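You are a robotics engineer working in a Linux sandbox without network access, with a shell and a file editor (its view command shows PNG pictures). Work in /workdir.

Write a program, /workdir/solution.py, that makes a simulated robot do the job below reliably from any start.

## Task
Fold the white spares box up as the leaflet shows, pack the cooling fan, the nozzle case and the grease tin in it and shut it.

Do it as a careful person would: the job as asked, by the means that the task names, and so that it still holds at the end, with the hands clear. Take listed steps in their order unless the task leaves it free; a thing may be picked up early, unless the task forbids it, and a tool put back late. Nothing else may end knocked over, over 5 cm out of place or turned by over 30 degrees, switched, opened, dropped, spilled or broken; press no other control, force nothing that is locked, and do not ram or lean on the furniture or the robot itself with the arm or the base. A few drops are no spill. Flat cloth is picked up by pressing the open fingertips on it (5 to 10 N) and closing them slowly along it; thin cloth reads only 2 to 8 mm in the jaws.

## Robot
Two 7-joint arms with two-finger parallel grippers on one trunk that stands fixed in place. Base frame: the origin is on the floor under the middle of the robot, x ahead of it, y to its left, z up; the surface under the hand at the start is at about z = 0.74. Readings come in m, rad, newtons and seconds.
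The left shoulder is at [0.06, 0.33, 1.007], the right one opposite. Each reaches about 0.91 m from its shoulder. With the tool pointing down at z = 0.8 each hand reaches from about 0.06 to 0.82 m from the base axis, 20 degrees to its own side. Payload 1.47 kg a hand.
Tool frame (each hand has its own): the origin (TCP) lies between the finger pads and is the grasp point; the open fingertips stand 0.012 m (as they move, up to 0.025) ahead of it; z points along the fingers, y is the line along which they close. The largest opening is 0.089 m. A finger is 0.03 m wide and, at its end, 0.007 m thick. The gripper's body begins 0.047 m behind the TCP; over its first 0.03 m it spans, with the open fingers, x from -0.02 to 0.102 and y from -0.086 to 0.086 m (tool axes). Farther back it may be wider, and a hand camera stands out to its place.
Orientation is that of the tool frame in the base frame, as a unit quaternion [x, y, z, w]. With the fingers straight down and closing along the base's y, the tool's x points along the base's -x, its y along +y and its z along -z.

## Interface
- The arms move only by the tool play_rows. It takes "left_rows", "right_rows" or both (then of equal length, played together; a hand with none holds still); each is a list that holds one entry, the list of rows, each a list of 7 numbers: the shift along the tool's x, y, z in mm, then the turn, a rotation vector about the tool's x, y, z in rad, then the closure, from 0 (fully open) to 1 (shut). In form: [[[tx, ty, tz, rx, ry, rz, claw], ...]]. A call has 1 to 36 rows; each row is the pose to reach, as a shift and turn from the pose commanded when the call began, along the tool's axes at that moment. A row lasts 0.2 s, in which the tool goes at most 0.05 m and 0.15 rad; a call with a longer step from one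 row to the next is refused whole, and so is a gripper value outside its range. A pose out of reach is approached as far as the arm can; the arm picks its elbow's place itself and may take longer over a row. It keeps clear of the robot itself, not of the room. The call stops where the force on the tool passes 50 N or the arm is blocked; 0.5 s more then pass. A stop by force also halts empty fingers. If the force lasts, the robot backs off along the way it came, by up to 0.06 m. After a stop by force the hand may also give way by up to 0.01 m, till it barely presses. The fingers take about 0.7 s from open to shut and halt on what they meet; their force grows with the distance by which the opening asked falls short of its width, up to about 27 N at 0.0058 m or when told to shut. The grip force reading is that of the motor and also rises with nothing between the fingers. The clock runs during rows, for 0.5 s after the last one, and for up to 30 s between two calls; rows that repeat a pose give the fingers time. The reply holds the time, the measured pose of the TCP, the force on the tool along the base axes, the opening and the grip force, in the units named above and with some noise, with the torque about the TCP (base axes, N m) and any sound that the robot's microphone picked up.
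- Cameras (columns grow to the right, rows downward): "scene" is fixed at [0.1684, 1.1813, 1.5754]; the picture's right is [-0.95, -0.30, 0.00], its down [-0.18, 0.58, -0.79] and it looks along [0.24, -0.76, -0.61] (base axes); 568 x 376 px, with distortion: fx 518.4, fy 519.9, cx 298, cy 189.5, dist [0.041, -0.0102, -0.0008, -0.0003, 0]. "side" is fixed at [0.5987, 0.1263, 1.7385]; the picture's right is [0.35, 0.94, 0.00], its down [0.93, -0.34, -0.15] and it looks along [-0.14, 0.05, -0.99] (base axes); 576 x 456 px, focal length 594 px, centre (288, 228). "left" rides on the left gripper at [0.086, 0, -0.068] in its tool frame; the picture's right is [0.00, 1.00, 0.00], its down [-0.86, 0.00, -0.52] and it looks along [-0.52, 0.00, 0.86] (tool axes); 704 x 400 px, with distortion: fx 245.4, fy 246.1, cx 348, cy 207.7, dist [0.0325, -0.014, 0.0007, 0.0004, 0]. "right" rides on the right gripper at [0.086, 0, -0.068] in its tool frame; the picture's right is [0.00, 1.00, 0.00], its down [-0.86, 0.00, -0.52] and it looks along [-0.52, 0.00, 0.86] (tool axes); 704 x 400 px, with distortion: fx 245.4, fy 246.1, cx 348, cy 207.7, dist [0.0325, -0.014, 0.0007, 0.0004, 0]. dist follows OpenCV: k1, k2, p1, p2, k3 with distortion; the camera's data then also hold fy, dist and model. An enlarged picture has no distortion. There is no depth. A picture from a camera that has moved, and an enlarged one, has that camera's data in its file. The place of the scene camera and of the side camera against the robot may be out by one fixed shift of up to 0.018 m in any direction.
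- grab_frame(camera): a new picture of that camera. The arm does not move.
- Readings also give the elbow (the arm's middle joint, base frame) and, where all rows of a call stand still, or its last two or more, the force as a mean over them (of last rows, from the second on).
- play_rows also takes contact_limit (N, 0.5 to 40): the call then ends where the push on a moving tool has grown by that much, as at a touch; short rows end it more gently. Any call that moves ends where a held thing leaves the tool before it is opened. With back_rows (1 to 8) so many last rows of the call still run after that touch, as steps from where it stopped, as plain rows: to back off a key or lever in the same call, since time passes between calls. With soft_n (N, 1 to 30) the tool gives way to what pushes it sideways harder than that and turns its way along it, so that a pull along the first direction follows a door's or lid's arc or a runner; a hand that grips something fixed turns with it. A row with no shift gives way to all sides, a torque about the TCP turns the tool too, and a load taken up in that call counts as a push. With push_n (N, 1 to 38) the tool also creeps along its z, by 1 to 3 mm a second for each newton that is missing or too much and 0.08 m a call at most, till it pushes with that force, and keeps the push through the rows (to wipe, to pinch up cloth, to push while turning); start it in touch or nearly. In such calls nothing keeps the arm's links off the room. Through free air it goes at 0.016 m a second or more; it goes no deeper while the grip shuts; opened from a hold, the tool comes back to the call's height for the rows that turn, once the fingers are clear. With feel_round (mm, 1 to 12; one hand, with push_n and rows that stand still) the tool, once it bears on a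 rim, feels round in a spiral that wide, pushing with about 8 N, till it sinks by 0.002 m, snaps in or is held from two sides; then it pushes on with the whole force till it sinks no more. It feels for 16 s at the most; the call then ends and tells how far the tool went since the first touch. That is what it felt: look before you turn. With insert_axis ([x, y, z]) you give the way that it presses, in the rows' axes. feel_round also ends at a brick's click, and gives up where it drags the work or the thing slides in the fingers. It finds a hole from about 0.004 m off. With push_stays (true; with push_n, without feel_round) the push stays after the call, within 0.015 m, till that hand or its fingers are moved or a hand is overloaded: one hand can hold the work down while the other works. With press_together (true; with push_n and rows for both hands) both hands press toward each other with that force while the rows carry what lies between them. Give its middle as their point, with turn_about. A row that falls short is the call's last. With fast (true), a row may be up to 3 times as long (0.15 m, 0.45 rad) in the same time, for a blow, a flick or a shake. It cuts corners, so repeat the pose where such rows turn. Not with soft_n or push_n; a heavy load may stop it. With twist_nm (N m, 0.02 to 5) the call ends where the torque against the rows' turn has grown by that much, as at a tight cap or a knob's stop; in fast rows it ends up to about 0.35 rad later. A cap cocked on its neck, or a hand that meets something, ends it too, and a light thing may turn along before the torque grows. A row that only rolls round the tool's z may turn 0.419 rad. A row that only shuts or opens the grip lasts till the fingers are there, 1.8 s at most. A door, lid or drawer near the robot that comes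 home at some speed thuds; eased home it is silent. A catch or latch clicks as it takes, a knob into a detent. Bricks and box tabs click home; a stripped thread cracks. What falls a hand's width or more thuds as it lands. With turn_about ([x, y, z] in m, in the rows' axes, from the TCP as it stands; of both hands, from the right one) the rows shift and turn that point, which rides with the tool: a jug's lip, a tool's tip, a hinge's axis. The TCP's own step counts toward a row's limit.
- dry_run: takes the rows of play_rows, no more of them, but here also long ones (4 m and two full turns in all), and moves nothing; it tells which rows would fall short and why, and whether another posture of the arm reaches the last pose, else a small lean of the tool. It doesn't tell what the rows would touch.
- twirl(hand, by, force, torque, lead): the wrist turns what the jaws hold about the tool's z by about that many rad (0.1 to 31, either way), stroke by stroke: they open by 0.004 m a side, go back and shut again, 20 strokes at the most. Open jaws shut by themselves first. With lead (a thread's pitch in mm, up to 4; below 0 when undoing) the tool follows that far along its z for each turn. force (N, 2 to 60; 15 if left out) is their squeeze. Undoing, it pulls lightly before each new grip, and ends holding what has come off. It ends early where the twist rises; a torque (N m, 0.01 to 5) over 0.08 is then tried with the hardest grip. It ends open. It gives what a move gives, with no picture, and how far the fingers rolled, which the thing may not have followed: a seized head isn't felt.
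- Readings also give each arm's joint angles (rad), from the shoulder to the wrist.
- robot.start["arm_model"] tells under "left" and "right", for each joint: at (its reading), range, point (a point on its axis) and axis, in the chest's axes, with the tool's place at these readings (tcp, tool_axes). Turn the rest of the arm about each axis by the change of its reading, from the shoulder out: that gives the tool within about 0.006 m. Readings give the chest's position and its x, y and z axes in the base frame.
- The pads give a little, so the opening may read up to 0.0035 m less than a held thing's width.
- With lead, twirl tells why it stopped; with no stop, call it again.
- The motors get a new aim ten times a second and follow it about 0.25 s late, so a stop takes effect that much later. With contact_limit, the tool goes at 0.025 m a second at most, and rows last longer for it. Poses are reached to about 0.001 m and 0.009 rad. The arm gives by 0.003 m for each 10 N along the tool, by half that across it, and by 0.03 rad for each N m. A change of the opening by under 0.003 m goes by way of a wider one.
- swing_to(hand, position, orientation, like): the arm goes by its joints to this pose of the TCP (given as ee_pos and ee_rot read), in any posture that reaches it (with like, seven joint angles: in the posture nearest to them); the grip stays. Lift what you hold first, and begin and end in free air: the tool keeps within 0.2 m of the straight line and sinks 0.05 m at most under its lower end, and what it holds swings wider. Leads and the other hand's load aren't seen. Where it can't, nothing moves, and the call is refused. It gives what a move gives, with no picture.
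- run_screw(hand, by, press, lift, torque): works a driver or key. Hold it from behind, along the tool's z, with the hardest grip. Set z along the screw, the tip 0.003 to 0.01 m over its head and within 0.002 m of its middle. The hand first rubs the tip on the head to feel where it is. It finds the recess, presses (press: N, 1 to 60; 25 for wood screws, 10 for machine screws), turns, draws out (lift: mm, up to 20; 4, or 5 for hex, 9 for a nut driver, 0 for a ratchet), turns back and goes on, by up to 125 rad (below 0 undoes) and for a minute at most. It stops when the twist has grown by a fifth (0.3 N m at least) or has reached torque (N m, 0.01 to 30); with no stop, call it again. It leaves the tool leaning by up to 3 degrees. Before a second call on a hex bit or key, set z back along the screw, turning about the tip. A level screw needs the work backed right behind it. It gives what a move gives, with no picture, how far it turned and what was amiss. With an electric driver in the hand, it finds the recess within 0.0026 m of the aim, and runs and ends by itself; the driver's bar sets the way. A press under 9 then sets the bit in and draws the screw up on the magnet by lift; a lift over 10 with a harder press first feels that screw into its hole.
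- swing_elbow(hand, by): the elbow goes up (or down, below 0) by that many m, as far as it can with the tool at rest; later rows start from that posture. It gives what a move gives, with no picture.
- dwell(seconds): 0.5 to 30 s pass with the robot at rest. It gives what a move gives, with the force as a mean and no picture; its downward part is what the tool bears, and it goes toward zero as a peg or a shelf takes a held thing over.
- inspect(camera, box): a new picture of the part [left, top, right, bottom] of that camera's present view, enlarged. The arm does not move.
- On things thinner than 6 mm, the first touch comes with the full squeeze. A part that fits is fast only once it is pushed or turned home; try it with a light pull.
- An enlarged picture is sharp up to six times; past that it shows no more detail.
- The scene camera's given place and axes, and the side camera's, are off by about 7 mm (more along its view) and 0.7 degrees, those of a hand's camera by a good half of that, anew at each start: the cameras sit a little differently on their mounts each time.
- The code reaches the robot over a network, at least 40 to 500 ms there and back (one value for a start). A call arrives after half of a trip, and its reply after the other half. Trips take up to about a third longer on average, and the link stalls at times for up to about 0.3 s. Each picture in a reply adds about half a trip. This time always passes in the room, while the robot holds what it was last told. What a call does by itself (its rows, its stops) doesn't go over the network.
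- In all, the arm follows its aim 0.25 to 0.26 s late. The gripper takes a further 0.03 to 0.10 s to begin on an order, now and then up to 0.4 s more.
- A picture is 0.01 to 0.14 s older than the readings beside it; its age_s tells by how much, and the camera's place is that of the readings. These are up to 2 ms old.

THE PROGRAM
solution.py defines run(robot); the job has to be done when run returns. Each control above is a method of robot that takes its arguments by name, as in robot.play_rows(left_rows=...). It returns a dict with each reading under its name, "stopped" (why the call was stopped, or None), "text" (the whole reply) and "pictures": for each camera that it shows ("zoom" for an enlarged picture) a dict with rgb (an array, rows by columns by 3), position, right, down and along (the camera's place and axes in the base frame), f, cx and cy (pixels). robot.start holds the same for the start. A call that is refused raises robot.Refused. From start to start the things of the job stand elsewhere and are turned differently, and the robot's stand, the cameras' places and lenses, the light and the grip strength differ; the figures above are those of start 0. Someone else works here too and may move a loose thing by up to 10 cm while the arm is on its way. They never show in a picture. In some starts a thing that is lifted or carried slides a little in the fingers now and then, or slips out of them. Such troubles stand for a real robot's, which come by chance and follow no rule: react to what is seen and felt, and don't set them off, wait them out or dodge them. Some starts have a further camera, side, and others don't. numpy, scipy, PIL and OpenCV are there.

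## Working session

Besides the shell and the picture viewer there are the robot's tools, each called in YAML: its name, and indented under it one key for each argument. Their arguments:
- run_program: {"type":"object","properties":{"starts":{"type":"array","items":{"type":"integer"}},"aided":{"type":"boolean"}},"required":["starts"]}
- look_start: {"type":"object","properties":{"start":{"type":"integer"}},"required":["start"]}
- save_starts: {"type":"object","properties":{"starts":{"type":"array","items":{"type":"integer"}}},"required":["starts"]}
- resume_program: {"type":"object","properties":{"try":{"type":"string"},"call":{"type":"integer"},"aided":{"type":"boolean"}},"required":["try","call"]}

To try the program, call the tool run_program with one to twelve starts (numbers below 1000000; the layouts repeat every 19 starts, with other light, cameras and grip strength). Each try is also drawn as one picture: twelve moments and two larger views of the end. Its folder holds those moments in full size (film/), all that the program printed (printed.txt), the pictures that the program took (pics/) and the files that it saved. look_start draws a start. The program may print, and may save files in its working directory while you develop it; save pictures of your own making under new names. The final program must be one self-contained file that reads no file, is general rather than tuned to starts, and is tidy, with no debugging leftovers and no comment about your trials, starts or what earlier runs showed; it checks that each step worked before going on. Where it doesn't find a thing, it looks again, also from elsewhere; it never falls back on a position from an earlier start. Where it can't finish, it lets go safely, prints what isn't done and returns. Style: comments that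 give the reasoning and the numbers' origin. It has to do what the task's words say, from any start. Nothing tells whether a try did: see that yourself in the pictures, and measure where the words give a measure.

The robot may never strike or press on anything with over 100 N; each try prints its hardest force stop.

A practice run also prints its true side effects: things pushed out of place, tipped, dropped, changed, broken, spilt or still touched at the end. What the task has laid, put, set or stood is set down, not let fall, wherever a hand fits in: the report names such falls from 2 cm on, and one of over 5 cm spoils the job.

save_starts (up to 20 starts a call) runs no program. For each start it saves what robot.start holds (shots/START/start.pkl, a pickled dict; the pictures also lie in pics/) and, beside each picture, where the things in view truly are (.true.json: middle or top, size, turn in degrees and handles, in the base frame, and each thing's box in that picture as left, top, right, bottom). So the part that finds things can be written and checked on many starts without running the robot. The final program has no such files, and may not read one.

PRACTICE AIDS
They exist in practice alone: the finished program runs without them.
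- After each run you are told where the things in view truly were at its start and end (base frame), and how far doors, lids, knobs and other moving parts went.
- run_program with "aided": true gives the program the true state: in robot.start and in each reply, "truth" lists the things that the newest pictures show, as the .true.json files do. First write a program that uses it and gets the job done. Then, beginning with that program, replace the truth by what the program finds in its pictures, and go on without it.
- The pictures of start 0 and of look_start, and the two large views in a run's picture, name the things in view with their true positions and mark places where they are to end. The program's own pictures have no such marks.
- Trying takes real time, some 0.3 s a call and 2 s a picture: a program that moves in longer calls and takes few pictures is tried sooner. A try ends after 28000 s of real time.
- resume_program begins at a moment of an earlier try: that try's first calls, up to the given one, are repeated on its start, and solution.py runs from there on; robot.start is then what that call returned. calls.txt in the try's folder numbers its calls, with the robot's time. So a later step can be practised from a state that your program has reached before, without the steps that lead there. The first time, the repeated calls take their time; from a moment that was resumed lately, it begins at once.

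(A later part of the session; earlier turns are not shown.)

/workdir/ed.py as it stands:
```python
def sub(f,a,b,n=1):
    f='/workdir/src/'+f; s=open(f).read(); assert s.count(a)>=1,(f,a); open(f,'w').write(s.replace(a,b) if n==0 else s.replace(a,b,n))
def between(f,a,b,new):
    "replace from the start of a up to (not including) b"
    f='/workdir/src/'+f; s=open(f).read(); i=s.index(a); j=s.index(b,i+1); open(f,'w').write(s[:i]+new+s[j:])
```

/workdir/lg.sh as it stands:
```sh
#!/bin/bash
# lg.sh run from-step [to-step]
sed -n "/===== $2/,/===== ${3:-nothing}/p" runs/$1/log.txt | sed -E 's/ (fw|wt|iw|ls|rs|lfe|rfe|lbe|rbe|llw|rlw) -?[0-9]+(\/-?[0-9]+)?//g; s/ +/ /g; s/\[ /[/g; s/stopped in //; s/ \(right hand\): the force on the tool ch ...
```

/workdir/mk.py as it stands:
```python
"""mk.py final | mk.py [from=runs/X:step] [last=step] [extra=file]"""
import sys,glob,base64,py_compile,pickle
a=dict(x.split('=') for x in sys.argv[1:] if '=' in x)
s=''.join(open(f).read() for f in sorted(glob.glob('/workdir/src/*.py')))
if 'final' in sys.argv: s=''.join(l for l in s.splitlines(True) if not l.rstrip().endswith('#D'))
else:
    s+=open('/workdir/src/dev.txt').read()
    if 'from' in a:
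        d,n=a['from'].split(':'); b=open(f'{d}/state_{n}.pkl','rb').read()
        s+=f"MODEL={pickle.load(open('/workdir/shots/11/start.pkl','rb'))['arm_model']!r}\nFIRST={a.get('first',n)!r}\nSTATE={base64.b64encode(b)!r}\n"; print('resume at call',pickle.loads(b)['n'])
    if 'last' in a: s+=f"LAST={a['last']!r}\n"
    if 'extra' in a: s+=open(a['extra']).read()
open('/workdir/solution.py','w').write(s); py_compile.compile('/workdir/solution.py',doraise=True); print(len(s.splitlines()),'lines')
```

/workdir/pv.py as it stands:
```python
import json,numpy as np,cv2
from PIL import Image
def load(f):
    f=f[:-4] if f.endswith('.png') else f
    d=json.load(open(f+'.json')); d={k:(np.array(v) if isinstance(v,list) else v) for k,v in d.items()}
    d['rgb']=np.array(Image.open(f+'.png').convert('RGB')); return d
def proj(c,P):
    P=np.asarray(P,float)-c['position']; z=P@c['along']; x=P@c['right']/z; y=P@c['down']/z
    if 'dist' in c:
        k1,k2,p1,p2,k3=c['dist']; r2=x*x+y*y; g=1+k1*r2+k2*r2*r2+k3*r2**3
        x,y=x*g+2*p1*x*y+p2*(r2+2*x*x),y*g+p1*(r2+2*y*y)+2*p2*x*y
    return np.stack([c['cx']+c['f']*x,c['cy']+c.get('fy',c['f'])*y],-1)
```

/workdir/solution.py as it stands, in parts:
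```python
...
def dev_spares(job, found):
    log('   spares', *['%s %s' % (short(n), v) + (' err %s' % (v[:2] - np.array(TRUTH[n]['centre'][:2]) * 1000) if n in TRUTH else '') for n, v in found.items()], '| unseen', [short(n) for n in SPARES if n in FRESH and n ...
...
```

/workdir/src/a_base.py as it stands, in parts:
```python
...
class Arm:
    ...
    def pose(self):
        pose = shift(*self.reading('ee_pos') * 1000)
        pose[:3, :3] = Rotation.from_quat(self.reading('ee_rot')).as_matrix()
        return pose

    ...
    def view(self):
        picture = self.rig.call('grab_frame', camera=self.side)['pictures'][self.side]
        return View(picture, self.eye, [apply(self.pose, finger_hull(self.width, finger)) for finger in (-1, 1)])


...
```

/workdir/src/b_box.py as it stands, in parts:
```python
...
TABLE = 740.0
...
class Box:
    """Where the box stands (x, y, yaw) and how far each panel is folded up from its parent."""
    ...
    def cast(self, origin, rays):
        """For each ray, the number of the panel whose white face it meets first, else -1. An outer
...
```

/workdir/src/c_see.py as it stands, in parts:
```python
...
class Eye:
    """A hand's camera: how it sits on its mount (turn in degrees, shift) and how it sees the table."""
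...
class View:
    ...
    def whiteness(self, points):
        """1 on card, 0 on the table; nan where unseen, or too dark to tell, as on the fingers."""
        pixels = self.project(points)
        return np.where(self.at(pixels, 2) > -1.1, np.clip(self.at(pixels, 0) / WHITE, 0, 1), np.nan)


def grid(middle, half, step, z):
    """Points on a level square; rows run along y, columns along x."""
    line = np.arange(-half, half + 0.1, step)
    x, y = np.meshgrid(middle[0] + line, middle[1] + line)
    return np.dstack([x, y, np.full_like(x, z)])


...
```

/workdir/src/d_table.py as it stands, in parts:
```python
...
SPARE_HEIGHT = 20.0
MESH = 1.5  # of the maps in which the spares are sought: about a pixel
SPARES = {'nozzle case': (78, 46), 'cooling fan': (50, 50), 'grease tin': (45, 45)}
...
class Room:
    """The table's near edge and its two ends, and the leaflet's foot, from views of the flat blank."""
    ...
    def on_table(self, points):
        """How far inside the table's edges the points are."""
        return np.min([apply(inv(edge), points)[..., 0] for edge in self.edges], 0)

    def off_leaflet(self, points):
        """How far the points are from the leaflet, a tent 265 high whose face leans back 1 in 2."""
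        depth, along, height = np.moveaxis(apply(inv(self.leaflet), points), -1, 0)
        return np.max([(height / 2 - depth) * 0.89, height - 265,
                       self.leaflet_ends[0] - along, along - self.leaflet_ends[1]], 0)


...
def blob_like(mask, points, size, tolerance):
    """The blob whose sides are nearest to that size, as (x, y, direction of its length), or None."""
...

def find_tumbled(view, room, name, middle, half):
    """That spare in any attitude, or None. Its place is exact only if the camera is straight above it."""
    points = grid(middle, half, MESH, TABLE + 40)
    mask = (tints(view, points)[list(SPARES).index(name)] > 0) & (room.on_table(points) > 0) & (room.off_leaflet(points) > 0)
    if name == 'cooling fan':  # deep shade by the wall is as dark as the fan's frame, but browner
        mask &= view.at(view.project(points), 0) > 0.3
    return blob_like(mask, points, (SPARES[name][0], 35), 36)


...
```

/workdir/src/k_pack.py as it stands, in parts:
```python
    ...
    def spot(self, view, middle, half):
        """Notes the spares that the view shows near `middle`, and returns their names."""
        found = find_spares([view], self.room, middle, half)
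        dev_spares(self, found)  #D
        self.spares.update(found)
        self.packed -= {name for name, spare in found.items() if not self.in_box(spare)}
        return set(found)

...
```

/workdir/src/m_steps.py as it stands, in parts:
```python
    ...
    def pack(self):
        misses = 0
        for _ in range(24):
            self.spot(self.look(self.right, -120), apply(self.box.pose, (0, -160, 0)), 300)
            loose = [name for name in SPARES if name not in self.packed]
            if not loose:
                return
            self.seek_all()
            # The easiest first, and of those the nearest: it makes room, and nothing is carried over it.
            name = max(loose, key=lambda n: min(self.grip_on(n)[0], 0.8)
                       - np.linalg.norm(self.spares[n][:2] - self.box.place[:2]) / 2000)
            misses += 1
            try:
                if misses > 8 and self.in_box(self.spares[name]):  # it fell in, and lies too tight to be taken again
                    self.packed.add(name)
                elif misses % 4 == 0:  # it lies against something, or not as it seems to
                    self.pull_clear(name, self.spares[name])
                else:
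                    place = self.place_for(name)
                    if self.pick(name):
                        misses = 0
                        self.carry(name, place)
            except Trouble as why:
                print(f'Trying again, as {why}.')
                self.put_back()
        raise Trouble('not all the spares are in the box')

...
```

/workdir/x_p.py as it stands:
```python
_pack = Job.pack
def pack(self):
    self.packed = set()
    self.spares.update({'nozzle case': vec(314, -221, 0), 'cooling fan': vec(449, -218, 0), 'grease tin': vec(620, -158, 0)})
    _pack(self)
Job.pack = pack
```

```bash
cd /workdir && cat src/c_see.py && cat lib.py && cat src/dev.txt && ls runs | tail -8 && ls runs/061*
```

```text
# ---------------------------------------------------------------------------------------------
# Seeing. Card and table are about equally bright, but log(blue / red), here "blueness", is 0.43
# higher on the card in any light or shadow. The card's cut edges are brown like the table.
# ---------------------------------------------------------------------------------------------
WHITE = 0.43
DARK = -1.6  # log brightness against the lit table below which a pixel is a finger, not a shadow


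class Eye:
    """A hand's camera: how it sits on its mount (turn in degrees, shift) and how it sees the table."""

    def __init__(self):
        self.mount = np.zeros(6)
        self.table = None


class View:
    def __init__(self, picture, eye, fingers=()):
        self.eye = eye
        self.lens = np.array([[picture['f'], 0, picture['cx'] - 0.5],
                              [0, picture.get('fy', picture['f']), picture['cy'] - 0.5], [0, 0, 1]])
        rgb = cv2.undistort(np.float32(picture['rgb']), self.lens, vec(*picture.get('dist', [0] * 5)))
        red, green, blue = np.log(cv2.GaussianBlur(rgb, (0, 0), 0.7) + 2).transpose(2, 0, 1)
        self.nominal = shift(*vec(*picture['position']) * 1000)
        self.nominal[:3, :3] = np.array([picture[axis] for axis in ('right', 'down', 'along')]).T
        colours = np.dstack([blue - red, green - red, red])
        bright = colours[red > np.percentile(red, 95) - 0.5]
        if eye.table is None:  # the bright pixels fall into two groups; the less blue one is the table
            split = bright[:, 0].mean()
            for _ in range(8):
                split = (np.median(bright[bright[:, 0] < split, 0]) + np.median(bright[bright[:, 0] >= split, 0])) / 2
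            eye.table = np.median(bright[bright[:, 0] < split], 0)[:2]
        self.colours = np.float32(colours - [*eye.table, np.median(bright[:, 2])])  # all 0 on the lit table
        hidden = np.zeros(red.shape, np.uint8)
        for corners in fingers:
            cv2.fillConvexPoly(hidden, cv2.convexHull(np.int32(self.project(corners))), 1)
        self.colours[cv2.dilate(hidden, np.ones((5, 5))) > 0] = np.nan

    @property
    def pose(self):
        mount = shift(*self.eye.mount[3:])
        mount[:3, :3] = Rotation.from_rotvec(self.eye.mount[:3], degrees=True).as_matrix()
        return self.nominal @ mount

    def project(self, points):
        seen = apply(inv(self.pose), points) @ self.lens.T
        return seen[..., :2] / np.maximum(seen[..., 2:], 1e-3)

    def rays(self, pixels):
        return np.c_[pixels, np.ones(len(pixels))] @ (self.pose[:3, :3] @ inv(self.lens)).T

    def at(self, pixels, channel):
        """Blueness (0), greenness (1) or log brightness (2) at those pixels; nan where unseen."""
        return map_coordinates(self.colours[..., channel], (pixels[..., 1], pixels[..., 0]), order=1, cval=np.nan)

    def whiteness(self, points):
        """1 on card, 0 on the table; nan where unseen, or too dark to tell, as on the fingers."""
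        pixels = self.project(points)
        return np.where(self.at(pixels, 2) > -1.1, np.clip(self.at(pixels, 0) / WHITE, 0, 1), np.nan)


def grid(middle, half, step, z):
    """Points on a level square; rows run along y, columns along x."""
    line = np.arange(-half, half + 0.1, step)
    x, y = np.meshgrid(middle[0] + line, middle[1] + line)
    return np.dstack([x, y, np.full_like(x, z)])


def mean_of(layers, unknown):
    layers = np.array(layers)
    count = np.isfinite(layers).sum(0)
    return np.where(count > 0, np.nansum(layers, 0) / np.maximum(count, 1), unknown)


def search(box, views, span, turns):
    """Puts the box where its outline matches best, within `span` of its place and those turns."""
    step, half = 4.0, 360
    points = grid(box.place, half, step, TABLE + CARD)
    origin = views[0].pose[:3, 3]
    shape = np.float32(box.cast(origin, points.reshape(-1, 3) - origin) >= 0).reshape(points.shape[:2])
    outline = shape - cv2.GaussianBlur(shape, (0, 0), 3)
    points = grid(box.place, half + span, step, TABLE + CARD)
    white = np.float32(mean_of([view.whiteness(points) for view in views], 0.5))
    found = []
    for angle in turns:
        turned = cv2.warpAffine(outline, cv2.getRotationMatrix2D((half / step,) * 2, -float(angle), 1), outline.shape)
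        _, score, _, (i, j) = cv2.minMaxLoc(cv2.matchTemplate(white, turned, cv2.TM_CCORR))
        found.append((score, i * step - span, j * step - span, angle))
    box.place += max(found)[1:]


def outline_in(box, view, names):
    """The points on the outline of those panels where that view should show white against brown:
    for each its panel, its place on the blank, its pixel and the normal from white to brown. The
    white is the panel's own face or, at the far border of a cut edge, a panel behind it."""
    poses, found = box.poses(), []
    for number, name in enumerate(PANELS):
        if name in names:
            marks = PANELS[name].marks
            near = (marks[:, 2] > 0) == (apply(inv(poses[name]), view.pose[:3, 3])[2] > CARD / 2)
            along = np.cross(marks[:, 3:], (0, 0, 1))
            pixel, ahead, beyond = (view.project(apply(poses[name], marks[:, :3] + d)) for d in (0, along, marks[:, 3:]))
            normal = (ahead - pixel)[:, ::-1] * (1, -1)
            normal *= (np.sign(np.sum(normal * (beyond - pixel), 1)) * (2 * near - 1))[:, None]
            normal /= np.linalg.norm(normal, axis=1, keepdims=True) + 1e-9
            found.append(np.c_[np.full(len(marks), number), near, marks[:, :3], pixel, normal][near | (box.angle[name] > 20)])
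    found = np.vstack(found)
    found = found[view.at(found[:, 5:7], 2) > DARK]
    panel, near, pixel, normal = found[:, 0].astype(int), found[:, 1] > 0, found[:, 5:7], found[:, 7:]
    white, brown = (box.cast(view.pose[:3, 3], view.rays(pixel + d * normal)) for d in (-1.5, 1.2 + 0.6 * near[:, None]))
    keep = (white >= 0) & ((white == panel) == near) & (brown < 0)
    return panel[keep], found[keep, 2:5], pixel[keep], normal[keep]


def edge_offsets(view, pixels, normals, reach):
    """How far along each normal the blueness drops most steeply; nan where it doesn't drop."""
    line = np.arange(-reach - 3, reach + 3.1, 0.5)
    probes = pixels[:, None] + line[:, None] * normals[:, None]
    lit = view.at(probes, 2) > DARK
    drop = -gaussian_filter1d(np.where(lit, view.at(probes, 0), np.nan), 1.2, order=1, truncate=3)
    a, b, c, line = drop[:, :-2], drop[:, 1:-1], drop[:, 2:], line[1:-1]
    # A step of a third of WHITE, blurred over a pixel or two, still drops by 0.02 in half a pixel.
    peaks = np.where((b > 0.02) & (b >= a) & (b > c) & (abs(line) <= reach), b / (1 + (line / reach) ** 2), 0)
    best = np.arange(len(peaks)), peaks.argmax(1)
    return np.where(peaks[best] > 0, (line + 0.25 * (a - c) / (a - 2 * b + c - 1e-9))[best], np.nan)


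def fit(box, views, slack, eyes=()):
    """Moves the box, the panels in `slack` (name: likely error of its angle) and the mounts of those
    `eyes` till the outline lies on the edges in the views. Returns, for each view, how many outline
    points then lie within a pixel of an edge, and how many were in sight."""
    count = 3 + len(slack)
    start = np.r_[box.place, [box.angle[name] for name in slack], np.zeros(6 * len(eyes))]
    spread = np.r_[10, 10, 4, list(slack.values()), [0.5, 0.5, 0.5, 4, 4, 4] * len(eyes)]

    def misses(values):
        box.place = values[:3].copy()
        box.angle.update(zip(slack, values[3:]))
        for eye, mount in zip(eyes, values[count:].reshape(-1, 6)):
            eye.mount = mount.copy()
        poses = np.array(list(box.poses().values()))
        return [np.sum((view.project(np.einsum('nij,nj->ni', poses[panel, :3], marks)) - edge) * normal, 1)
                for view, (panel, marks, edge, normal, _) in zip(views, matches)]

    def costs(values, scale):
        """Far misses count less (Cauchy). Neighbouring points err together, so each counts a third."""
        miss = np.concatenate(misses(values))
        return np.r_[np.sign(miss) * scale * np.sqrt(np.log1p((miss / scale) ** 2)), 3 * (values - start) / spread]

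    values = np.concatenate([start[:count], *(eye.mount for eye in eyes)])
    for reach in (9, 6, 3, 2):
        matches = []
        for view in views:
            panel, marks, pixels, normals = outline_in(box, view, PANELS)
            offset = edge_offsets(view, pixels, normals, reach)
            ok = np.isfinite(offset)
            matches.append((panel[ok], np.c_[marks, np.ones(len(ok))][ok],
                            (pixels + offset[:, None] * normals)[ok], normals[ok], len(ok)))
        values = least_squares(costs, values, x_scale=spread, xtol=1e-4, ftol=1e-4, args=(reach / 4,)).x
    return [(int(np.sum(abs(miss) < 1)), match[-1]) for miss, match in zip(misses(values), matches)]


def sweep(box, view, name, angles):
    """Sets that panel to the angle at which the view shows most of its outline, and its children's."""
    family = [name]
    for other, panel in PANELS.items():
        if panel.parent in family:
            family.append(other)
    scores = []
    for box.angle[name] in angles:
        offset = edge_offsets(view, *outline_in(box, view, family)[2:], 2.5)
        scores.append(np.sum(np.where(np.isfinite(offset), 1 - (offset / 3) ** 2, -0.3)))
    box.angle[name] = float(angles[int(np.argmax(scores))])
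import glob,json,time
exec(''.join(open(f).read() for f in sorted(glob.glob('/workdir/src/[a-i]_*.py'))))
from pv import load
np.set_printoptions(precision=1,suppress=True,linewidth=200)
def survey(d,eyes=None):
    eyes=eyes or {'left':Eye(),'right':Eye()}
    fs=[f for f in sorted(glob.glob(d+'/pics/*.png')) if '000_' not in f and ('left' in f or 'right' in f)][:6]
    return [View(load(f),eyes[f.split('_')[-1][:-4]]) for f in fs],eyes,fs
def overlay(box,view,f,k=2):
    im=cv2.undistort(load(f)['rgb'],view.lens,load(f)['dist'])[...,::-1]
    im=cv2.resize(im,None,fx=k,fy=k,interpolation=cv2.INTER_CUBIC)
    p,m,px,n=outline_in(box,view,list(PANELS)); o=edge_offsets(view,px,n,2)
    for q,e in zip(px,o): cv2.circle(im,tuple(np.int32(((q+.5)*k-.5)*16)),16,(0,255,0) if abs(e)<1 else (0,0,255),-1,cv2.LINE_AA,4)
    return im
def fine(T):
    "box place from all pivots and centres of flat panels"
    ref={'back wall':(0,81.5,0,106.25),'lid':(0,131,0,207.5),'front wall':(0,-81.5,0,-106.25),'wall top':(0,-131,0,-134.25),'left side':(-91.5,0,-116.25,0),'right side':(91.5,0,116.25,0),'lid flap':(0,284,0,304.7)}
    A=[(0,0)];B=[T['']['centre'][:2]]
    for n,r in ref.items():
        if n in T and abs(T[n]['now'])<1: A+=[r[:2],r[2:]];B+=[T[n]['pivot'][:2],T[n]['centre'][:2]]
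    A=np.array(A);B=np.array(B)*1000;a=A-A.mean(0);b=B-B.mean(0)
    y=np.degrees(np.arctan2(np.sum(a[:,0]*b[:,1]-a[:,1]*b[:,0]),np.sum(a*b))) if len(A)>3 else T['']['yaw']
    return np.r_[B.mean(0)-turn('z',y)[:2,:2]@A.mean(0),y]

import pickle
class R0: last={'arm_model':pickle.load(open('/workdir/shots/11/start.pkl','rb'))['arm_model'],'left_ee_pos':[0,0,0],'left_ee_rot':[0,1,0,0],'right_ee_pos':[0,0,0],'right_ee_rot':[0,1,0,0]}
L,Rr=Arm(R0,'left'),Arm(R0,'right')
def toolpose(v): 
    c=shift(86,0,-68); c[:3,:3]=np.array([[0,1,0],[-0.857,0,-0.515],[-0.515,0,0.857]]).T; return v.nominal@inv(c)

# ---- development aids ----
import pickle, base64, json
np.set_printoptions(precision=1, suppress=True, linewidth=250)
TRUTH = {}; FRESH = set(); NCALL = [0]; LOG = []; FIRST = LAST = STATE = None
def short(n): return ''.join(w[0] for w in n.split())
def log(*a):
    with open('log.txt', 'a') as f: print(*a, file=f)
def dev_call(rig, name, args, reply):
    NCALL[0] += 1; FRESH.clear()
    for t in reply.get('truth', []) or []:
        n = t['name'].replace('white spares box', '').strip(); TRUTH[n] = t; FRESH.add(n)
    if 'left_ee_pos' in reply and name != 'grab_frame':
        with open('joints.txt', 'a') as f: print(NCALL[0], 't%.1f' % reply['clock'], name[:5], *[x for s in ('left', 'right') for x in (s[0].upper(), np.round(np.array(reply[s + '_ee_pos']) * 1000).astype(int), np.round(np.degrees(reply[s + '_joint angles'])).astype(int), np.round(np.array(reply[s + '_elbow']) * 1000).astype(int))], 'F', *[tuple(int(round(v)) for v in reply[s + '_ft_force']) for s in ('left', 'right')], file=f)
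    if reply.get('stopped'): log('   STOP', reply['stopped'][:150])
    if 'passed its limit' in (reply.get('stopped') or ''): open('stops.txt', 'a').write('\n'.join(l for l in reply['text'].split('\n') if not l.startswith('truth')) + '\n\n')
    for l in reply['text'].split('\n'):
        if any(k in l for k in ('heard', 'short', 'left the', 'slip')) and not l.startswith('truth'): log('   TEXT', l[:170])
LOOKS = []
def dev_spares(job, found):
    log('   spares', *['%s %s' % (short(n), v) + (' err %s' % (v[:2] - np.array(TRUTH[n]['centre'][:2]) * 1000) if n in TRUTH else '') for n, v in found.items()], '| unseen', [short(n) for n in SPARES if n in FRESH and n not in found])
def dev(job, tag, *a, box=None, view=None):
    s = ''
    if view is not None:
        LOOKS.append((NCALL[0], tag, box.place, dict(box.angle), view.nominal[:3, 3], dict(view.eye.__dict__), {n: TRUTH[n] for n in FRESH})); pickle.dump(LOOKS, open('looks.pkl', 'wb'))
    if box is not None:
        T = TRUTH.get('')
        s = str(box.place) + (' err ' + str(box.place - [T['centre'][0] * 1000, T['centre'][1] * 1000, T['yaw']]) if T else '')
        s += ' ' + ' '.join('%s %.0f' % (short(n), v) + ('/%.0f' % TRUTH[n]['now'] if n in FRESH else '') for n, v in box.angle.items() if v or (n in FRESH and abs(TRUTH[n].get('now', 0)) > 2))
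    elif FRESH:
        new = {n: round(TRUTH[n]['now']) for n in FRESH if 'now' in TRUTH[n]}
        s = ' '.join('%s=%d' % (short(n), v) for n, v in sorted(new.items()) if abs(v - OLD.get(n, 0)) >= 2)
        OLD.update({n: v for n, v in new.items() if abs(v - OLD.get(n, 0)) >= 2})
    log('%d t%.0f' % (NCALL[0], job.rig.last['clock']), tag, *[round(float(x), 2) if isinstance(x, float) else x for x in a], s)
OLD = {}
def dev_save(job, name):
    d = dict(box=job.box and (job.box.place, job.box.angle), room=job.room and job.room.__dict__, spares=job.spares, packed=job.packed, locked=job.locked,
             holder=job.holder and (job.holder[0].side, *job.holder[1:]), arms={a.side: (a.aim, a.gap, a.eye.__dict__) for a in (job.left, job.right)}, n=NCALL[0], ceiling=job.rig.ceiling)
    pickle.dump(d, open('state_%s.pkl' % name, 'wb')); log('=====', name, 'call', NCALL[0], 't', job.rig.last['clock'], job.left.reading('joint angles'), job.right.reading('joint angles'))
def dev_prepare(robot):
    if STATE: robot.start['arm_model'] = MODEL
def dev_start(job, steps):
    names = [s[1].__name__ for s in steps]
    if STATE:
        d = pickle.loads(base64.b64decode(STATE)); job.box = Box(*d['box']); job.room = Room.__new__(Room); job.room.__dict__ = d['room']
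        job.spares, job.packed, job.locked = d['spares'], set(d['packed']), d['locked']; NCALL[0] = d['n']; job.rig.ceiling = d.get('ceiling', 100.0)
        job.holder = d['holder'] and (getattr(job, d['holder'][0]), *d['holder'][1:])
        for s, (aim, gap, eye) in d['arms'].items(): a = getattr(job, s); a.aim, a.gap, a.eye.__dict__ = aim, gap, eye
    return steps[names.index(FIRST) if FIRST else 0:names.index(LAST) + 1 if LAST else None]
057_start37
058_start19
058_start23
058_start32
058_start37
059_start30
060_start30
061_start30
calls.txt
film
film.png
joints.txt
log.txt
looks.pkl
pics
printed.txt
solution.py
state_end.pkl
state_pack.pkl
```

```bash
cd /workdir && cat src/j_job.py | sed -n 1,140p; ./lg.sh 061_start30 pack | cut -c1-220 | tail -60
```

```text
# ---------------------------------------------------------------------------------------------
# The job. Folded card springs back to about 0.55 of the most that it was bent (0.6 if it was held
# there a while), so what has to stand square is folded nearly flat first.
# ---------------------------------------------------------------------------------------------
HIGH = TABLE + 350  # the fingertips clear the leaflet
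LOCKED = ('front wall', 'wall top', 'inner wall', 'left front ear', 'right front ear', 'left side', 'right side')
PLACES = {'nozzle case': (-40, 0), 'cooling fan': (40, -28), 'grease tin': (40, 33)}  # on the box's floor


class Job:
    def __init__(self, robot):
        self.rig = Rig(robot)
        self.left, self.right = self.rig.left, self.rig.right
        self.box = self.room = self.holder = self.picked_at = None
        self.spares, self.packed, self.locked = {}, set(), False

    # ----- looking -----

    def park(self, arm):
        arm.travel(shift(320, 470 * arm.sign, HIGH) @ facing(0), over=arm.pose[2, 3] - TABLE, strict=False)

    def survey(self):
        """Three views by each hand, turned differently. They give the blank's place, the room and,
        since all six have to agree, how the cameras really sit on their mounts."""
        for arm in (self.left, self.right):
            pose = arm.pose
            pose[:3, 3] = min(pose[0, 3], 400), pose[1, 3], HIGH
            arm.go(pose)
        self.left.go(shift(y=470 - self.left.pose[1, 3]) @ self.left.pose)
        for nudge in (0, 50, -50):
            views = []
            for arm, y in ((self.right, -50 + nudge), (self.left, 200 + nudge)):
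                arm.swing(shift(330, y, HIGH) @ facing(180))
                views.append(arm.view())
                arm.follow([shift(410, y, HIGH) @ facing(-90 * arm.sign), shift(500, y, HIGH) @ facing(0)])
                views.append(arm.view())
                arm.go(shift(450, y + 120 * arm.sign, HIGH) @ facing(90 * arm.sign))
                views.append(arm.view())
                self.park(arm)
            box = Box((480, 150, 0))
            search(box, views, 320, np.arange(-180, 180, 3))
            fit(box, views, {}, (self.left.eye, self.right.eye))
            matches = fit(box, views, {}, (self.left.eye, self.right.eye))
            dev(self, 'survey', matches, self.left.eye.mount, self.right.eye.mount)  #D
            if all(good > max(60, 0.65 * seen) for good, seen in matches):
                self.box, self.room = box, Room(views, box)
                self.spares = find_spares(views, self.room, (500, -30), 390)
                return
            for arm in (self.left, self.right):
                arm.eye.mount = np.zeros(6)
        raise Trouble('the flat blank was not found')

    def look(self, arm, y=None, moved=None):
        """Finds the box anew, from above that y of it or from where the hand is. `moved` gives, for
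        panels that were just worked on, the range of angles in which they are to be sought."""
        for attempt in range(3):
            if y is not None or attempt:
                height = max(230, self.rig.ceiling + 20) + 40 * attempt
                spot = shift(-30 * (attempt == 2), 100 * arm.sign if y is None else y, height)
                # Folding starts from here. With the elbow straight up the forearm would be nearly in line
                # with a hand at the table, and would have to spin half round for a slight tilt of the fingers.
                arm.perch(self.box.pose @ spot @ facing(90 * arm.sign), 0, inward=35)
            view, fits = arm.view(), []
            for span in (0, 120):  # first where it was; then, in case it has been moved, all around
                box = Box(self.box.place, self.box.angle)
                if span:
                    search(box, [view], span, np.arange(-21, 22, 3))
                fit(box, [view], self.slack(box))
                for name, (low, high) in (moved or {}).items():
                    sweep(box, view, name, np.arange(low, high + 1, 3))
                (good, seen), = fit(box, [view], self.slack(box))
                dev(self, f'look {arm.side} {y} {span} {good}/{seen}', box=box, view=view)  #D
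                fits.append((good, seen, box))
                if good > 0.7 * seen:
                    break
            good, seen, box = max(fits, key=lambda found: found[0])
            if good > max(50, 0.5 * seen):  # the other hand may hide a good part of the outline
                self.box = box
                return view
        raise Trouble('the box is not to be seen')

    def slack(self, box):
        """How many degrees each folded panel may have moved unseen."""
        return {name: 4.0 for name, angle in box.angle.items() if angle and not (self.locked and name in LOCKED)}

    def persist(self, arm, action, check, complaint, tries=4):
        """Does the action till the check finds it done."""
        for _ in range(tries):
            try:
                action()
            except Trouble as why:
                print(f'Trying again, as {why}.')
                arm.rise(110, speed=50)
                self.regain_hold(arm)
            if check():
                return
        raise Trouble(complaint)

    # ----- moving and holding the box -----

    def stage(self, poses, later=()):
        """Slides the box, a finger of each hand on it, to where there is room and reach for those poses."""
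        for attempt in range(13):
            self.spot(self.look(self.right, -150), apply(self.box.pose, (0, -230, 0)), 300)
            self.seek_all()
            stage = Stage(self.box, self.room, self.spares)
            grips = stage.grip(self.left, 225), stage.grip(self.right, -45 if self.locked else -100)
            goal = stage.better(poses, later, grips)
            dev(self, 'ease', stage.ease(poses, self.box.place[None, :2], self.box.place[2]).min(), 'goal', goal)  #D
            if goal is None or attempt == 12:
                break
            try:
                self.drag(goal, grips)
            except Trouble as why:
                print(f'The slide was cut short, as {why}.')
            for arm, _ in grips:
                arm.rise(110, speed=80)
        if attempt:
            self.park(self.left)
        if stage.ease(poses, self.box.place[None, :2], self.box.place[2]).min() < -0.4:
            raise Trouble('there is no room on the table to fold the box')

    def drag(self, goal, grips):
        """The fingers hold the card little better than the table does, so it follows them only
        about two thirds of the way, and they go a little beyond the goal."""
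        for arm, pose in grips:
            arm.perch(self.box.pose @ pose, 0)
            arm.go(self.box.pose @ shift(z=90) @ pose)
        start = self.box.place
        self.look(self.right)
        if np.abs(self.box.place - start).max() > 10:
            return
        move = 1.15 * (goal - start)
        far = np.linalg.norm(move[:2]) + 3.9 * abs(move[2])  # the left finger's way; faster than 14 mm/s it judders
        move /= max(1, far / 100)
        ways = [np.linalg.norm(((Box(start + move).pose - self.box.pose) @ pose)[:3, 3]) for _, pose in grips]
        for (arm, pose), way in zip(grips, ways):  # a finger that is only the pivot would brake the turn by pressing hard
            arm.go(self.box.pose @ shift(z=6) @ pose, speed=100, rest=1)
371 t978 look right -120 0 187/213 [405.7 30.8 -3.5] err [0.7 -1.2 -0.5] bw 34/41 lf 67/65
 spares nc [346.8 -127. 117.6] err [-0.2 1. ] | unseen ['cf', 'gt']
 spares nc [346.5 -127.8 117.5] err [-0.5 0.2] | unseen ['cf', 'gt']
378 t996 gripped nozzle case 46.0 [-0.2 -0.2 -0.1] bw=41 fw=89 iw=90 lbe=96 lfe=90 llw=97 ls=90 lf=65 rbe=96 rs=89 wt=89
379 t1000 over nozzle case 46.0 [-0.2 0.3 -0.2] 
 STOP row 10 touch
381 t1004 set down 8.87 46.0 [0.5 -0.1 0.8] 
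386 t1017 look right -120 0 187/215 [405.7 30.4 -3.6] err [0.7 -1.6 -0.6] bw 35/41 lf 67/65
 spares nc [366.4 32.4 86.1] err [-0.6 2.4] | unseen ['cf', 'gt']
 spares | unseen ['nc', 'cf', 'gt']
 spares gt [446.6 -61.5 149. ] err [-0.4 5.5] | unseen ['nc', 'cf']
 spares nc [365.5 32.3 86.1] err [-1.5 2.3] | unseen ['cf', 'gt']
 spares nc [366. 33.7 85.8] err [-1. 3.7] | unseen ['cf', 'gt']
 spares | unseen ['nc', 'cf', 'gt']
 spares | unseen ['nc', 'cf', 'gt']
 spares | unseen ['nc', 'cf', 'gt']
 spares nc [365.7 31.9 86.4] err [-1.3 1.9] | unseen ['cf', 'gt']
 spares nc [364.5 32.6 85.9] err [-2.5 2.6] | unseen ['cf', 'gt']
 spares nc [364.7 29.8 86.2] err [-2.3 -0.2] | unseen ['cf', 'gt']
 spares nc [364.4 30.6 86.2] err [-2.6 0.6] cf [310. -27.5 35. ] err [-141. 129.5] | unseen ['gt']
413 t1062 look right -120 0 183/213 [405.8 30.3 -3.7] err [0.8 -1.7 -0.7] bw 35/41 lf 67/65
 spares nc [366.5 32.4 86.2] err [-0.5 2.4] | unseen ['cf', 'gt']
 spares | unseen ['nc', 'cf', 'gt']
 spares nc [365. 33. 86.1] err [-2. 3.] | unseen ['cf', 'gt']
 spares nc [365.5 32.5 86.1] err [-1.5 2.5] | unseen ['cf', 'gt']
 spares nc [365.9 33.7 86.2] err [-1.1 3.7] | unseen ['cf', 'gt']
 spares | unseen ['nc', 'cf', 'gt']
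 spares | unseen ['nc', 'cf', 'gt']
 spares | unseen ['nc', 'cf', 'gt']
 spares nc [365.7 31.7 86.3] err [-1.3 1.7] | unseen ['cf', 'gt']
 spares nc [364.3 32.3 86.1] err [-2.7 2.3] | unseen ['cf', 'gt']
 spares nc [365.1 29.8 86.2] err [-1.9 -0.2] | unseen ['cf', 'gt']
 spares nc [364.5 30.3 85.9] err [-2.5 0.3] | unseen ['cf', 'gt']
437 t1101 tumbled grease tin [449.5 -71.2 174.6] [447.8 -71.7 180. ] [448.6 -72.6 177.4] [451.7 -72.1 174.8] None None [447. -71.7 180. ] [451.5 -71.1 176.6] None None rf
 STOP row 13 touch
444 t1114 pull grease tin [448. -71.2 180. ] 270.0 True [449.9 -76.9 784. ] 
 spares nc [365.2 32.8 86.1] err [-1.8 2.8] | unseen ['cf', 'gt']
 spares nc [365.3 32.6 86.4] err [-1.7 2.6] | unseen ['cf', 'gt']
 spares nc [366. 33.3 85.6] err [-1. 3.3] | unseen ['cf', 'gt']
 spares | unseen ['nc', 'cf', 'gt']
 spares | unseen ['nc', 'cf', 'gt']
 spares | unseen ['nc', 'cf', 'gt']
 spares nc [365.6 32. 86.2] err [-1.4 2. ] | unseen ['cf', 'gt']
 spares nc [364.5 32.5 86.4] err [-2.5 2.5] | unseen ['cf', 'gt']
 spares nc [365.1 29.8 86.1] err [-1.9 -0.2] | unseen ['cf', 'gt']
 spares nc [364.9 30.3 85.9] err [-2.1 0.3] | unseen ['cf', 'gt']
466 t1145 tumbled grease tin None None None None None None None None None None 
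471 t1153 look right -120 0 188/212 [406.1 31.4 -3.5] err [1.1 -0.6 -0.5] bw 35/41 lf 67/65
 spares nc [366.6 33.4 86.5] err [-0.4 3.4] | unseen ['cf', 'gt']
 spares nc [365.6 32.5 86.2] err [-1.4 2.5] | unseen ['cf', 'gt']
 spares nc [365.9 33.5 86.2] err [-1.1 3.5] | unseen ['cf', 'gt']
 spares | unseen ['nc', 'cf', 'gt']
 spares | unseen ['nc', 'cf', 'gt']
 spares | unseen ['nc', 'cf', 'gt']
 spares nc [365.7 31.6 85.9] err [-1.3 1.6] | unseen ['cf', 'gt']
 spares nc [364. 32.3 85.8] err [-3. 2.3] | unseen ['cf', 'gt']
 spares nc [365.3 30. 86.6] err [-1.7 0. ] | unseen ['cf', 'gt']
 spares nc [364.9 30.6 86.4] err [-2.1 0.6] | unseen ['cf', 'gt']
489 t1177 tumbled grease tin None None None None None None None None None 
===== end call 489 t 1176.7 [2.1 0.7 -2.8 2.2 0.2 1.6 -0.8] [1.2 0.8 -1. 0.8 0.6 1.8 1.6]
```

```bash
cd /workdir && cat > e1.py <<'EOF'
from ed import *
sub('d_table.py', '''def find_tumbled(view''', '''def find_upturned_tin(view, room, box, middle, half):
    """The tin lying lid down beside the box, or None. Its bottom is as white as the card."""
    points, origin = grid(middle, half, MESH, TABLE + SPARE_HEIGHT - 2), view.pose[:3, 3]
    pale = (view.whiteness(points) > 0.6) & (room.on_table(points) > 0) & (room.off_leaflet(points) > 0)
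    pale[pale] = box.cast(origin, points[pale] - origin) < 0
    return blob_like(pale, points, SPARES['grease tin'], 6)


def find_tumbled(view''')
EOF
python e1.py && cat > t27.py <<'EOF'
exec(open('lib.py').read())
import sys
for d in sorted(glob.glob(sys.argv[1])):
    s=pickle.load(open(d+'/state_pack.pkl','rb'))
    room=Room.__new__(Room);room.__dict__=s['room'];eye=Eye();eye.__dict__=s['arms']['right'][2];box=Box(*s['box'])
    e=pickle.load(open(d+('/state_shut.pkl' if glob.glob(d+'/state_shut.pkl') else '/state_end.pkl'),'rb'))
    fs=[f for f in sorted(glob.glob(d+'/pics/*right.png'))]
    fs=fs[-int(sys.argv[2]):]
    out=[]
    for f in fs:
        v=View(load(f),eye);t=time.time()
        r=find_upturned_tin(v,room,box,v.pose[:3,3],330)
        out.append(None if r is None else np.round(r[:2]))
    print(d,*out,round(time.time()-t,2))
EOF
python t27.py runs/061_start30 34; python t27.py 'runs/057*' 10; grep -a -i "grease" runs/061_start30/printed.txt | tail -3
```

```text
runs/061_start30 None None [444. -53.] None None None None None None None None None None None [449. -87.] [449. -86.] [449. -88.] [448. -87.] None None [448. -86.] [448. -87.] None None [448. -87.] None [449. -87.] [448. -87.] None None [449. -88.] [448. -88.] None None 0.3
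runs/057_start19 [457.  12.] [457.  11.] None None None None None None None None 0.18
runs/057_start20 None None None None None None None None None None 0.16
runs/057_start21 None None None None None None None None None None 0.15
runs/057_start23 None None None None None None None None None None 0.2
runs/057_start24 None [ 457. -285.] None None None None None None None None 0.19
runs/057_start25 None None None None None None None None None None 0.17
runs/057_start27 None None None None None None None None None None 0.21
runs/057_start28 None [523. -42.] None None None None None None None None 0.22
runs/057_start31 None None None None None [416.   6.] None None None None 0.16
runs/057_start32 None [414.  -5.] None None None None None None None None 0.19
runs/057_start34 None None None None None None None None None None 0.2
runs/057_start37 None None None None None None None None None None 0.17
Trying again, as the grease tin is not to be seen.
Stopped, as the grease tin is not to be seen. Not done: packing the spares, shutting the lid.
```

```bash
cd /workdir && cat > e1.py <<'EOF'
from ed import *
sub('j_job.py', "self.spares, self.packed, self.locked = {}, set(), False", "self.spares, self.handled, self.packed, self.locked = {}, set(), set(), False")
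sub('k_pack.py', '''        dev_spares(self, found)  #D
        self.spares.update(found)''', '''        if 'grease tin' in self.handled - self.packed - set(found):  # it may have slipped and landed on its lid
            found.update(find_upturned_tin(view, self.room, self.box, middle, half))
        dev_spares(self, found)  #D
        self.spares.update(found)''')
sub('d_table.py', '''"""The tin lying lid down beside the box, or None. Its bottom is as white as the card."""''', '''"""Like find_spares, for the tin lying lid down beside the box. Its bottom is as white as the card."""''')
sub('d_table.py', '''    return blob_like(pale, points, SPARES['grease tin'], 6)''', '''    tin = blob_like(pale, points, SPARES['grease tin'], 6)
    return {} if tin is None else {'grease tin': tin}''')
sub('m_steps.py', '''            misses += 1
''', '''            self.handled.add(name)
            misses += 1
''')
EOF
python e1.py && sed -i 's/    self.packed = set()/    self.packed = set(); self.handled = set(SPARES)/' x_p.py && python mk.py from=runs/060_start30:end first=pack extra=x_p.py && grep -c handled solution.py
```

```text
resume at call 369
1758 lines
4
```

resume_program:
  try: "060_start30"
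  call: 369
  aided: true

```text
start 30: the program ran to its end; ended at 1317 s after 154 calls; force stops 0; side effects: none; picture: runs/062_start30/film.png
truly, at the start (base frame, m): white spares box middle [0.421, 0.008, 0.741], turned 1.0 degrees; cooling fan middle [0.449, -0.218, 0.75], turned 128.0 degrees; white spares box inside top [0.421, 0.01, 0.743], turned 1.0 degrees; nozzle case middle [0.314, -0.221, 0.75], turned -115.0 degrees; grease tin middle [0.62, -0.158, 0.75], turned -40.0 degrees; white spares box inner wall middle [0.423, -0.154, 0.741], turned to 0.0 degrees (shut 90.0, open 0.0); white spares box wall top middle [0.423, -0.126, 0.741], turned to -0.0 degrees (shut 90.0, open 0.0); white spares box back wall middle [0.42, 0.114, 0.741], turned to -0.0 degrees (shut 90.0, open 0.0); white spares box left side middle [0.305, 0.007, 0.741], turned to 0.0 degrees (shut 90.0, open 0.0); white spares box front wall middle [0.423, -0.098, 0.741], turned to -0.0 degrees (shut 90.0, open 0.0); white spares box left back ear middle [0.304, 0.113, 0.741], turned to 0.0 degrees (shut 90.0, open 0.0); white spares box left front ear middle [0.307, -0.101, 0.741], turned to -0.0 degrees (shut 90.0, open 0.0); white spares box right side middle [0.538, 0.009, 0.741], turned to 0.0 degrees (shut 90.0, open 0.0); white spares box right front ear middle [0.539, -0.098, 0.741], turned to -0.0 degrees (shut 90.0, open 0.0); white spares box right back ear middle [0.536, 0.115, 0.741], turned to 0.0 degrees (shut 90.0, open 0.0); white spares box lid middle [0.419, 0.215, 0.741], turned to 0.0 degrees (shut 90.0, open 0.0)
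truly, at the end (base frame, m): white spares box middle [0.405, 0.032, 0.741], turned -3.0 degrees; cooling fan middle [0.443, 0.004, 0.753], turned -93.0 degrees; white spares box inside top [0.405, 0.033, 0.743], turned -3.0 degrees; nozzle case middle [0.368, 0.032, 0.753], turned -93.0 degrees; grease tin middle [0.445, 0.058, 0.753], turned -14.0 degrees
truly, parts that move: white spares box inner wall turns from 90 (shut) to 0 (open) degrees: 0 at the start, 0 to 90.2 on the way, 90.2 at the end; white spares box wall top turns from 90 (shut) to 0 (open) degrees: -0 at the start, -0 to 89.2 on the way, 89 at the end; white spares box back wall turns from 90 (shut) to 0 (open) degrees: -0 at the start, -0 to 90.7 on the way, 87.4 at the end; white spares box left side turns from 90 (shut) to 0 (open) degrees: 0 at the start, 0 to 90.1 on the way, 90.1 at the end; white spares box front wall turns from 90 (shut) to 0 (open) degrees: -0 at the start, -0 to 89.4 on the way, 89.4 at the end; white spares box left back ear turns from 90 (shut) to 0 (open) degrees: 0 at the start, 0 to 96.3 on the way, 90.2 at the end; white spares box left front ear turns from 90 (shut) to 0 (open) degrees: -0 at the start, -0 to 89.6 on the way, 89.6 at the end; white spares box right side turns from 90 (shut) to 0 (open) degrees: 0 at the start, 0 to 89.2 on the way, 89.1 at the end
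The box is folded, packed and shut.
```

```bash
cd /workdir && ./lg.sh 062_start30 pack | cut -c1-200 | grep -v "unseen \['nc', 'cf', 'gt'\]" | grep -v "^ spares nc [^|]*\] | unseen \['cf'" | head -70
```

```text
===== pack call 369 t 976.1 [2.1 0.7 -2.8 2.2 0.2 1.6 -0.8] [2.4 0.6 -2. 2.1 0.6 1.3 1.8]
371 t977 look right -120 0 190/214 [405.8 30.6 -3.5] err [0.8 -1.4 -0.5] bw 34/41 lf 67/65
395 t1018 tumbled grease tin [449.4 -71.2 177.3] [447.8 -71.4 180. ] [447.1 -72.9 180. ] [451.8 -72.3 174.6] [449.1 -78.7 2.7] None [447.1 -71.4 180. ] [451.6 -70.9 177.1
 STOP row 14 touch
402 t1031 pull grease tin [447.2 -70.7 180. ] 270.0 True [447. -72.8 784. ] fw=89 lfe=90 ls=90
409 t1046 look right -120 0 183/212 [405.7 30.6 -3.6] err [0.7 -1.4 -0.6] bw 35/41 lf 67/65
 spares gt [450.4 -91.6 90. ] err [0.4 2.4] | unseen ['nc', 'cf']
416 t1064 gripped grease tin 44.3 [-0.6 -0.1 -0.7] rfe=90
417 t1067 over grease tin 44.3 [0.5 -0.6 -0.7] 
 STOP row 10 touch
419 t1071 set down 6.08 44.3 [-0.1 -0.7 0.9] 
424 t1084 look right -120 0 187/214 [406. 30.9 -3.6] err [1. -1.1 -0.6] bw 35/41 lf 67/65
431 t1102 gripped nozzle case 45.6 [-0.7 -0.5 -0.1] 
432 t1106 over nozzle case 45.6 [-0.2 0.7 -0.2] 
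 STOP row 10 touch
434 t1110 set down 7.0 45.6 [-0.1 -0.2 0.2] 
439 t1124 look right -120 0 186/215 [405.8 30.5 -3.6] err [0.8 -1.5 -0.6] bw 35/41 lf 67/65
463 t1161 tumbled cooling fan [450. -154.8 128.7] [351. 96.5 2. ] [472.7 81.2 5.2] [449.8 -155.9 128.7] [451.2 -155. 131.2] None [342.8 95.4 157.4] [449.2 -157.4 130.6] [
 STOP row 12 touch
471 t1173 pull cooling fan [450.6 -157.3 130.6] 220.6 True [447.1 -159.6 789.3] 
 spares cf [438.5 -169.5 130.6] err [0.5 -0.5] | unseen ['nc', 'gt']
478 t1185 look right -120 0 185/214 [406.1 30.6 -3.6] err [1.1 -1.4 -0.6] bw 35/41 lf 67/65
 spares nc [367.6 35.9 86.5] err [0.6 2.9] cf [437.2 -169.9 41.6] err [-0.8 -0.9] | unseen ['gt']
 spares cf [436.4 -169.2 135. ] err [-1.6 -0.2] | unseen ['nc', 'gt']
485 t1201 gripped cooling fan 50.3 [1. 0.5 0. ] 
486 t1204 over cooling fan 50.3 [0.1 -0.3 -0.5] 
 STOP row 10 touch
488 t1208 set down 7.54 50.3 [-0.4 -0.2 0.5] 
493 t1222 look right -120 0 184/212 [405.9 31.1 -3.6] err [0.9 -0.9 -0.6] bw 35/41 lf 67/65
===== shut call 493 t 1221.6 [2.1 0.7 -2.8 2.2 0.2 1.6 -0.8] [2.4 0.6 -2. 2.1 0.6 1.3 1.8]
495 t1224 look right -120 0 183/210 [406. 30.8 -3.6] err [1. -1.2 -0.6] bw 35/41 lf 67/65
503 t1243 shut left [-0.7 1.2 -0.4] bw=91 l=14
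504 t1245 shut left [-0.3 1.1 0.6] l=48
505 t1246 shut left [0.5 1. 1. ] l=64
506 t1249 shut right [1.2 -0.2 1. ] lf=70
507 t1251 shut right [0.3 -2.5 0.8] l=66 lf=115
508 t1252 shut right [-0.6 -0. 0.3] l=64 lf=101
509 t1254 shut left [0.9 2.6 4.9] bw=87 l=81 lf=110
511 t1258 level [1. 3.1 53.5] [-0.2 0.1 0.8] lbe=90 l=91 lf=88 rbe=90
519 t1309 look right -110 0 259/289 [406. 30.7 -3.6] err [1. -1.3 -0.6] bw 90/87 l 87/91 lf 89/88
===== end call 519 t 1308.8 [-0.4 -0.6 -0.1 2.2 -0. 1.5 -0.4] [2.4 0.6 -2. 2.1 0.6 1.3 1.8]
```

View /workdir/runs/062_start30/film.png

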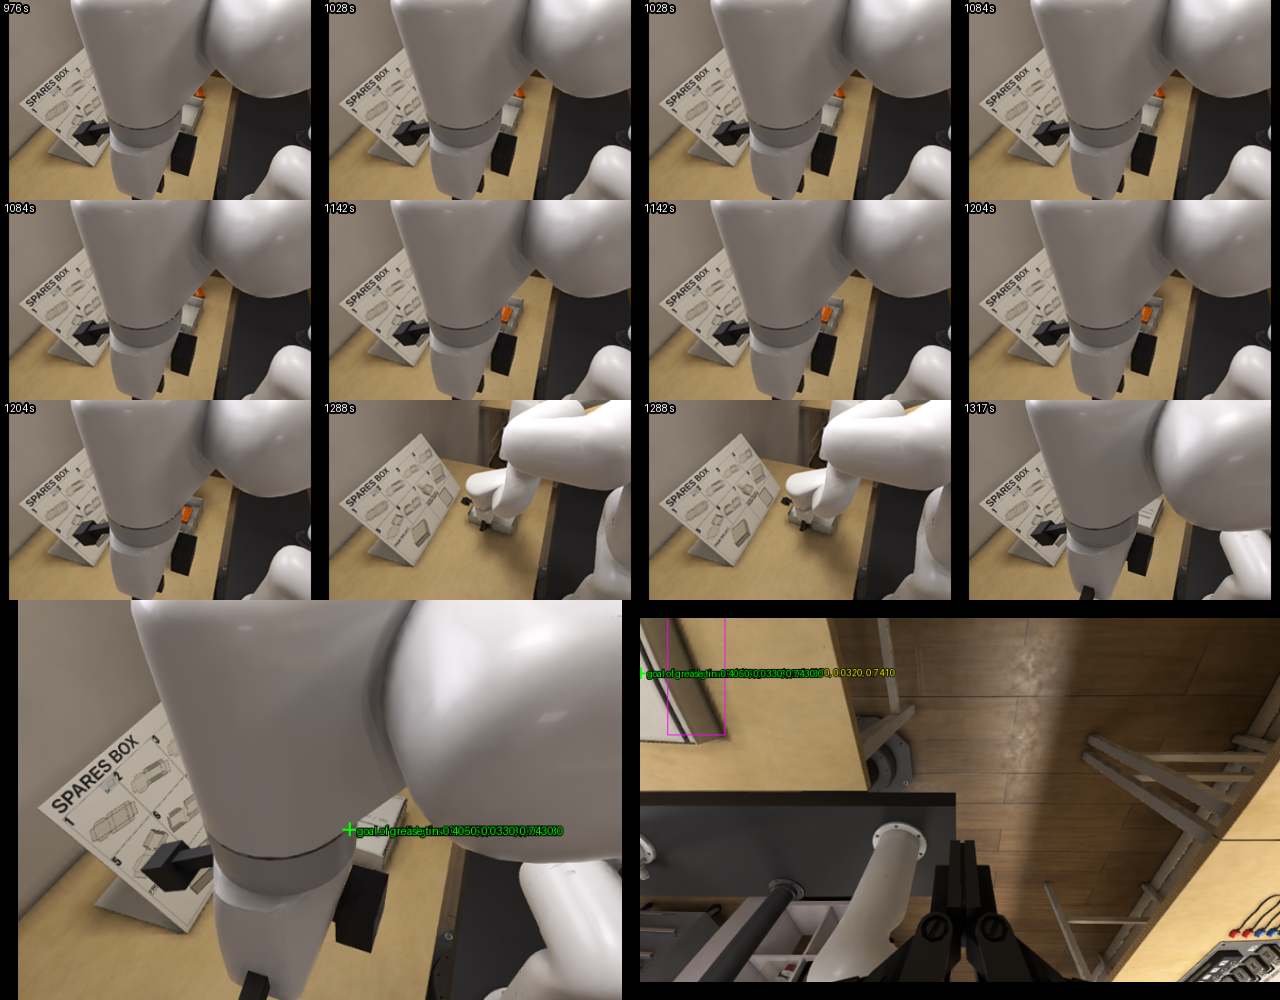

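```bash
cd /workdir && python mk.py && cp -r src old/src_063
```

```text
1749 lines
```

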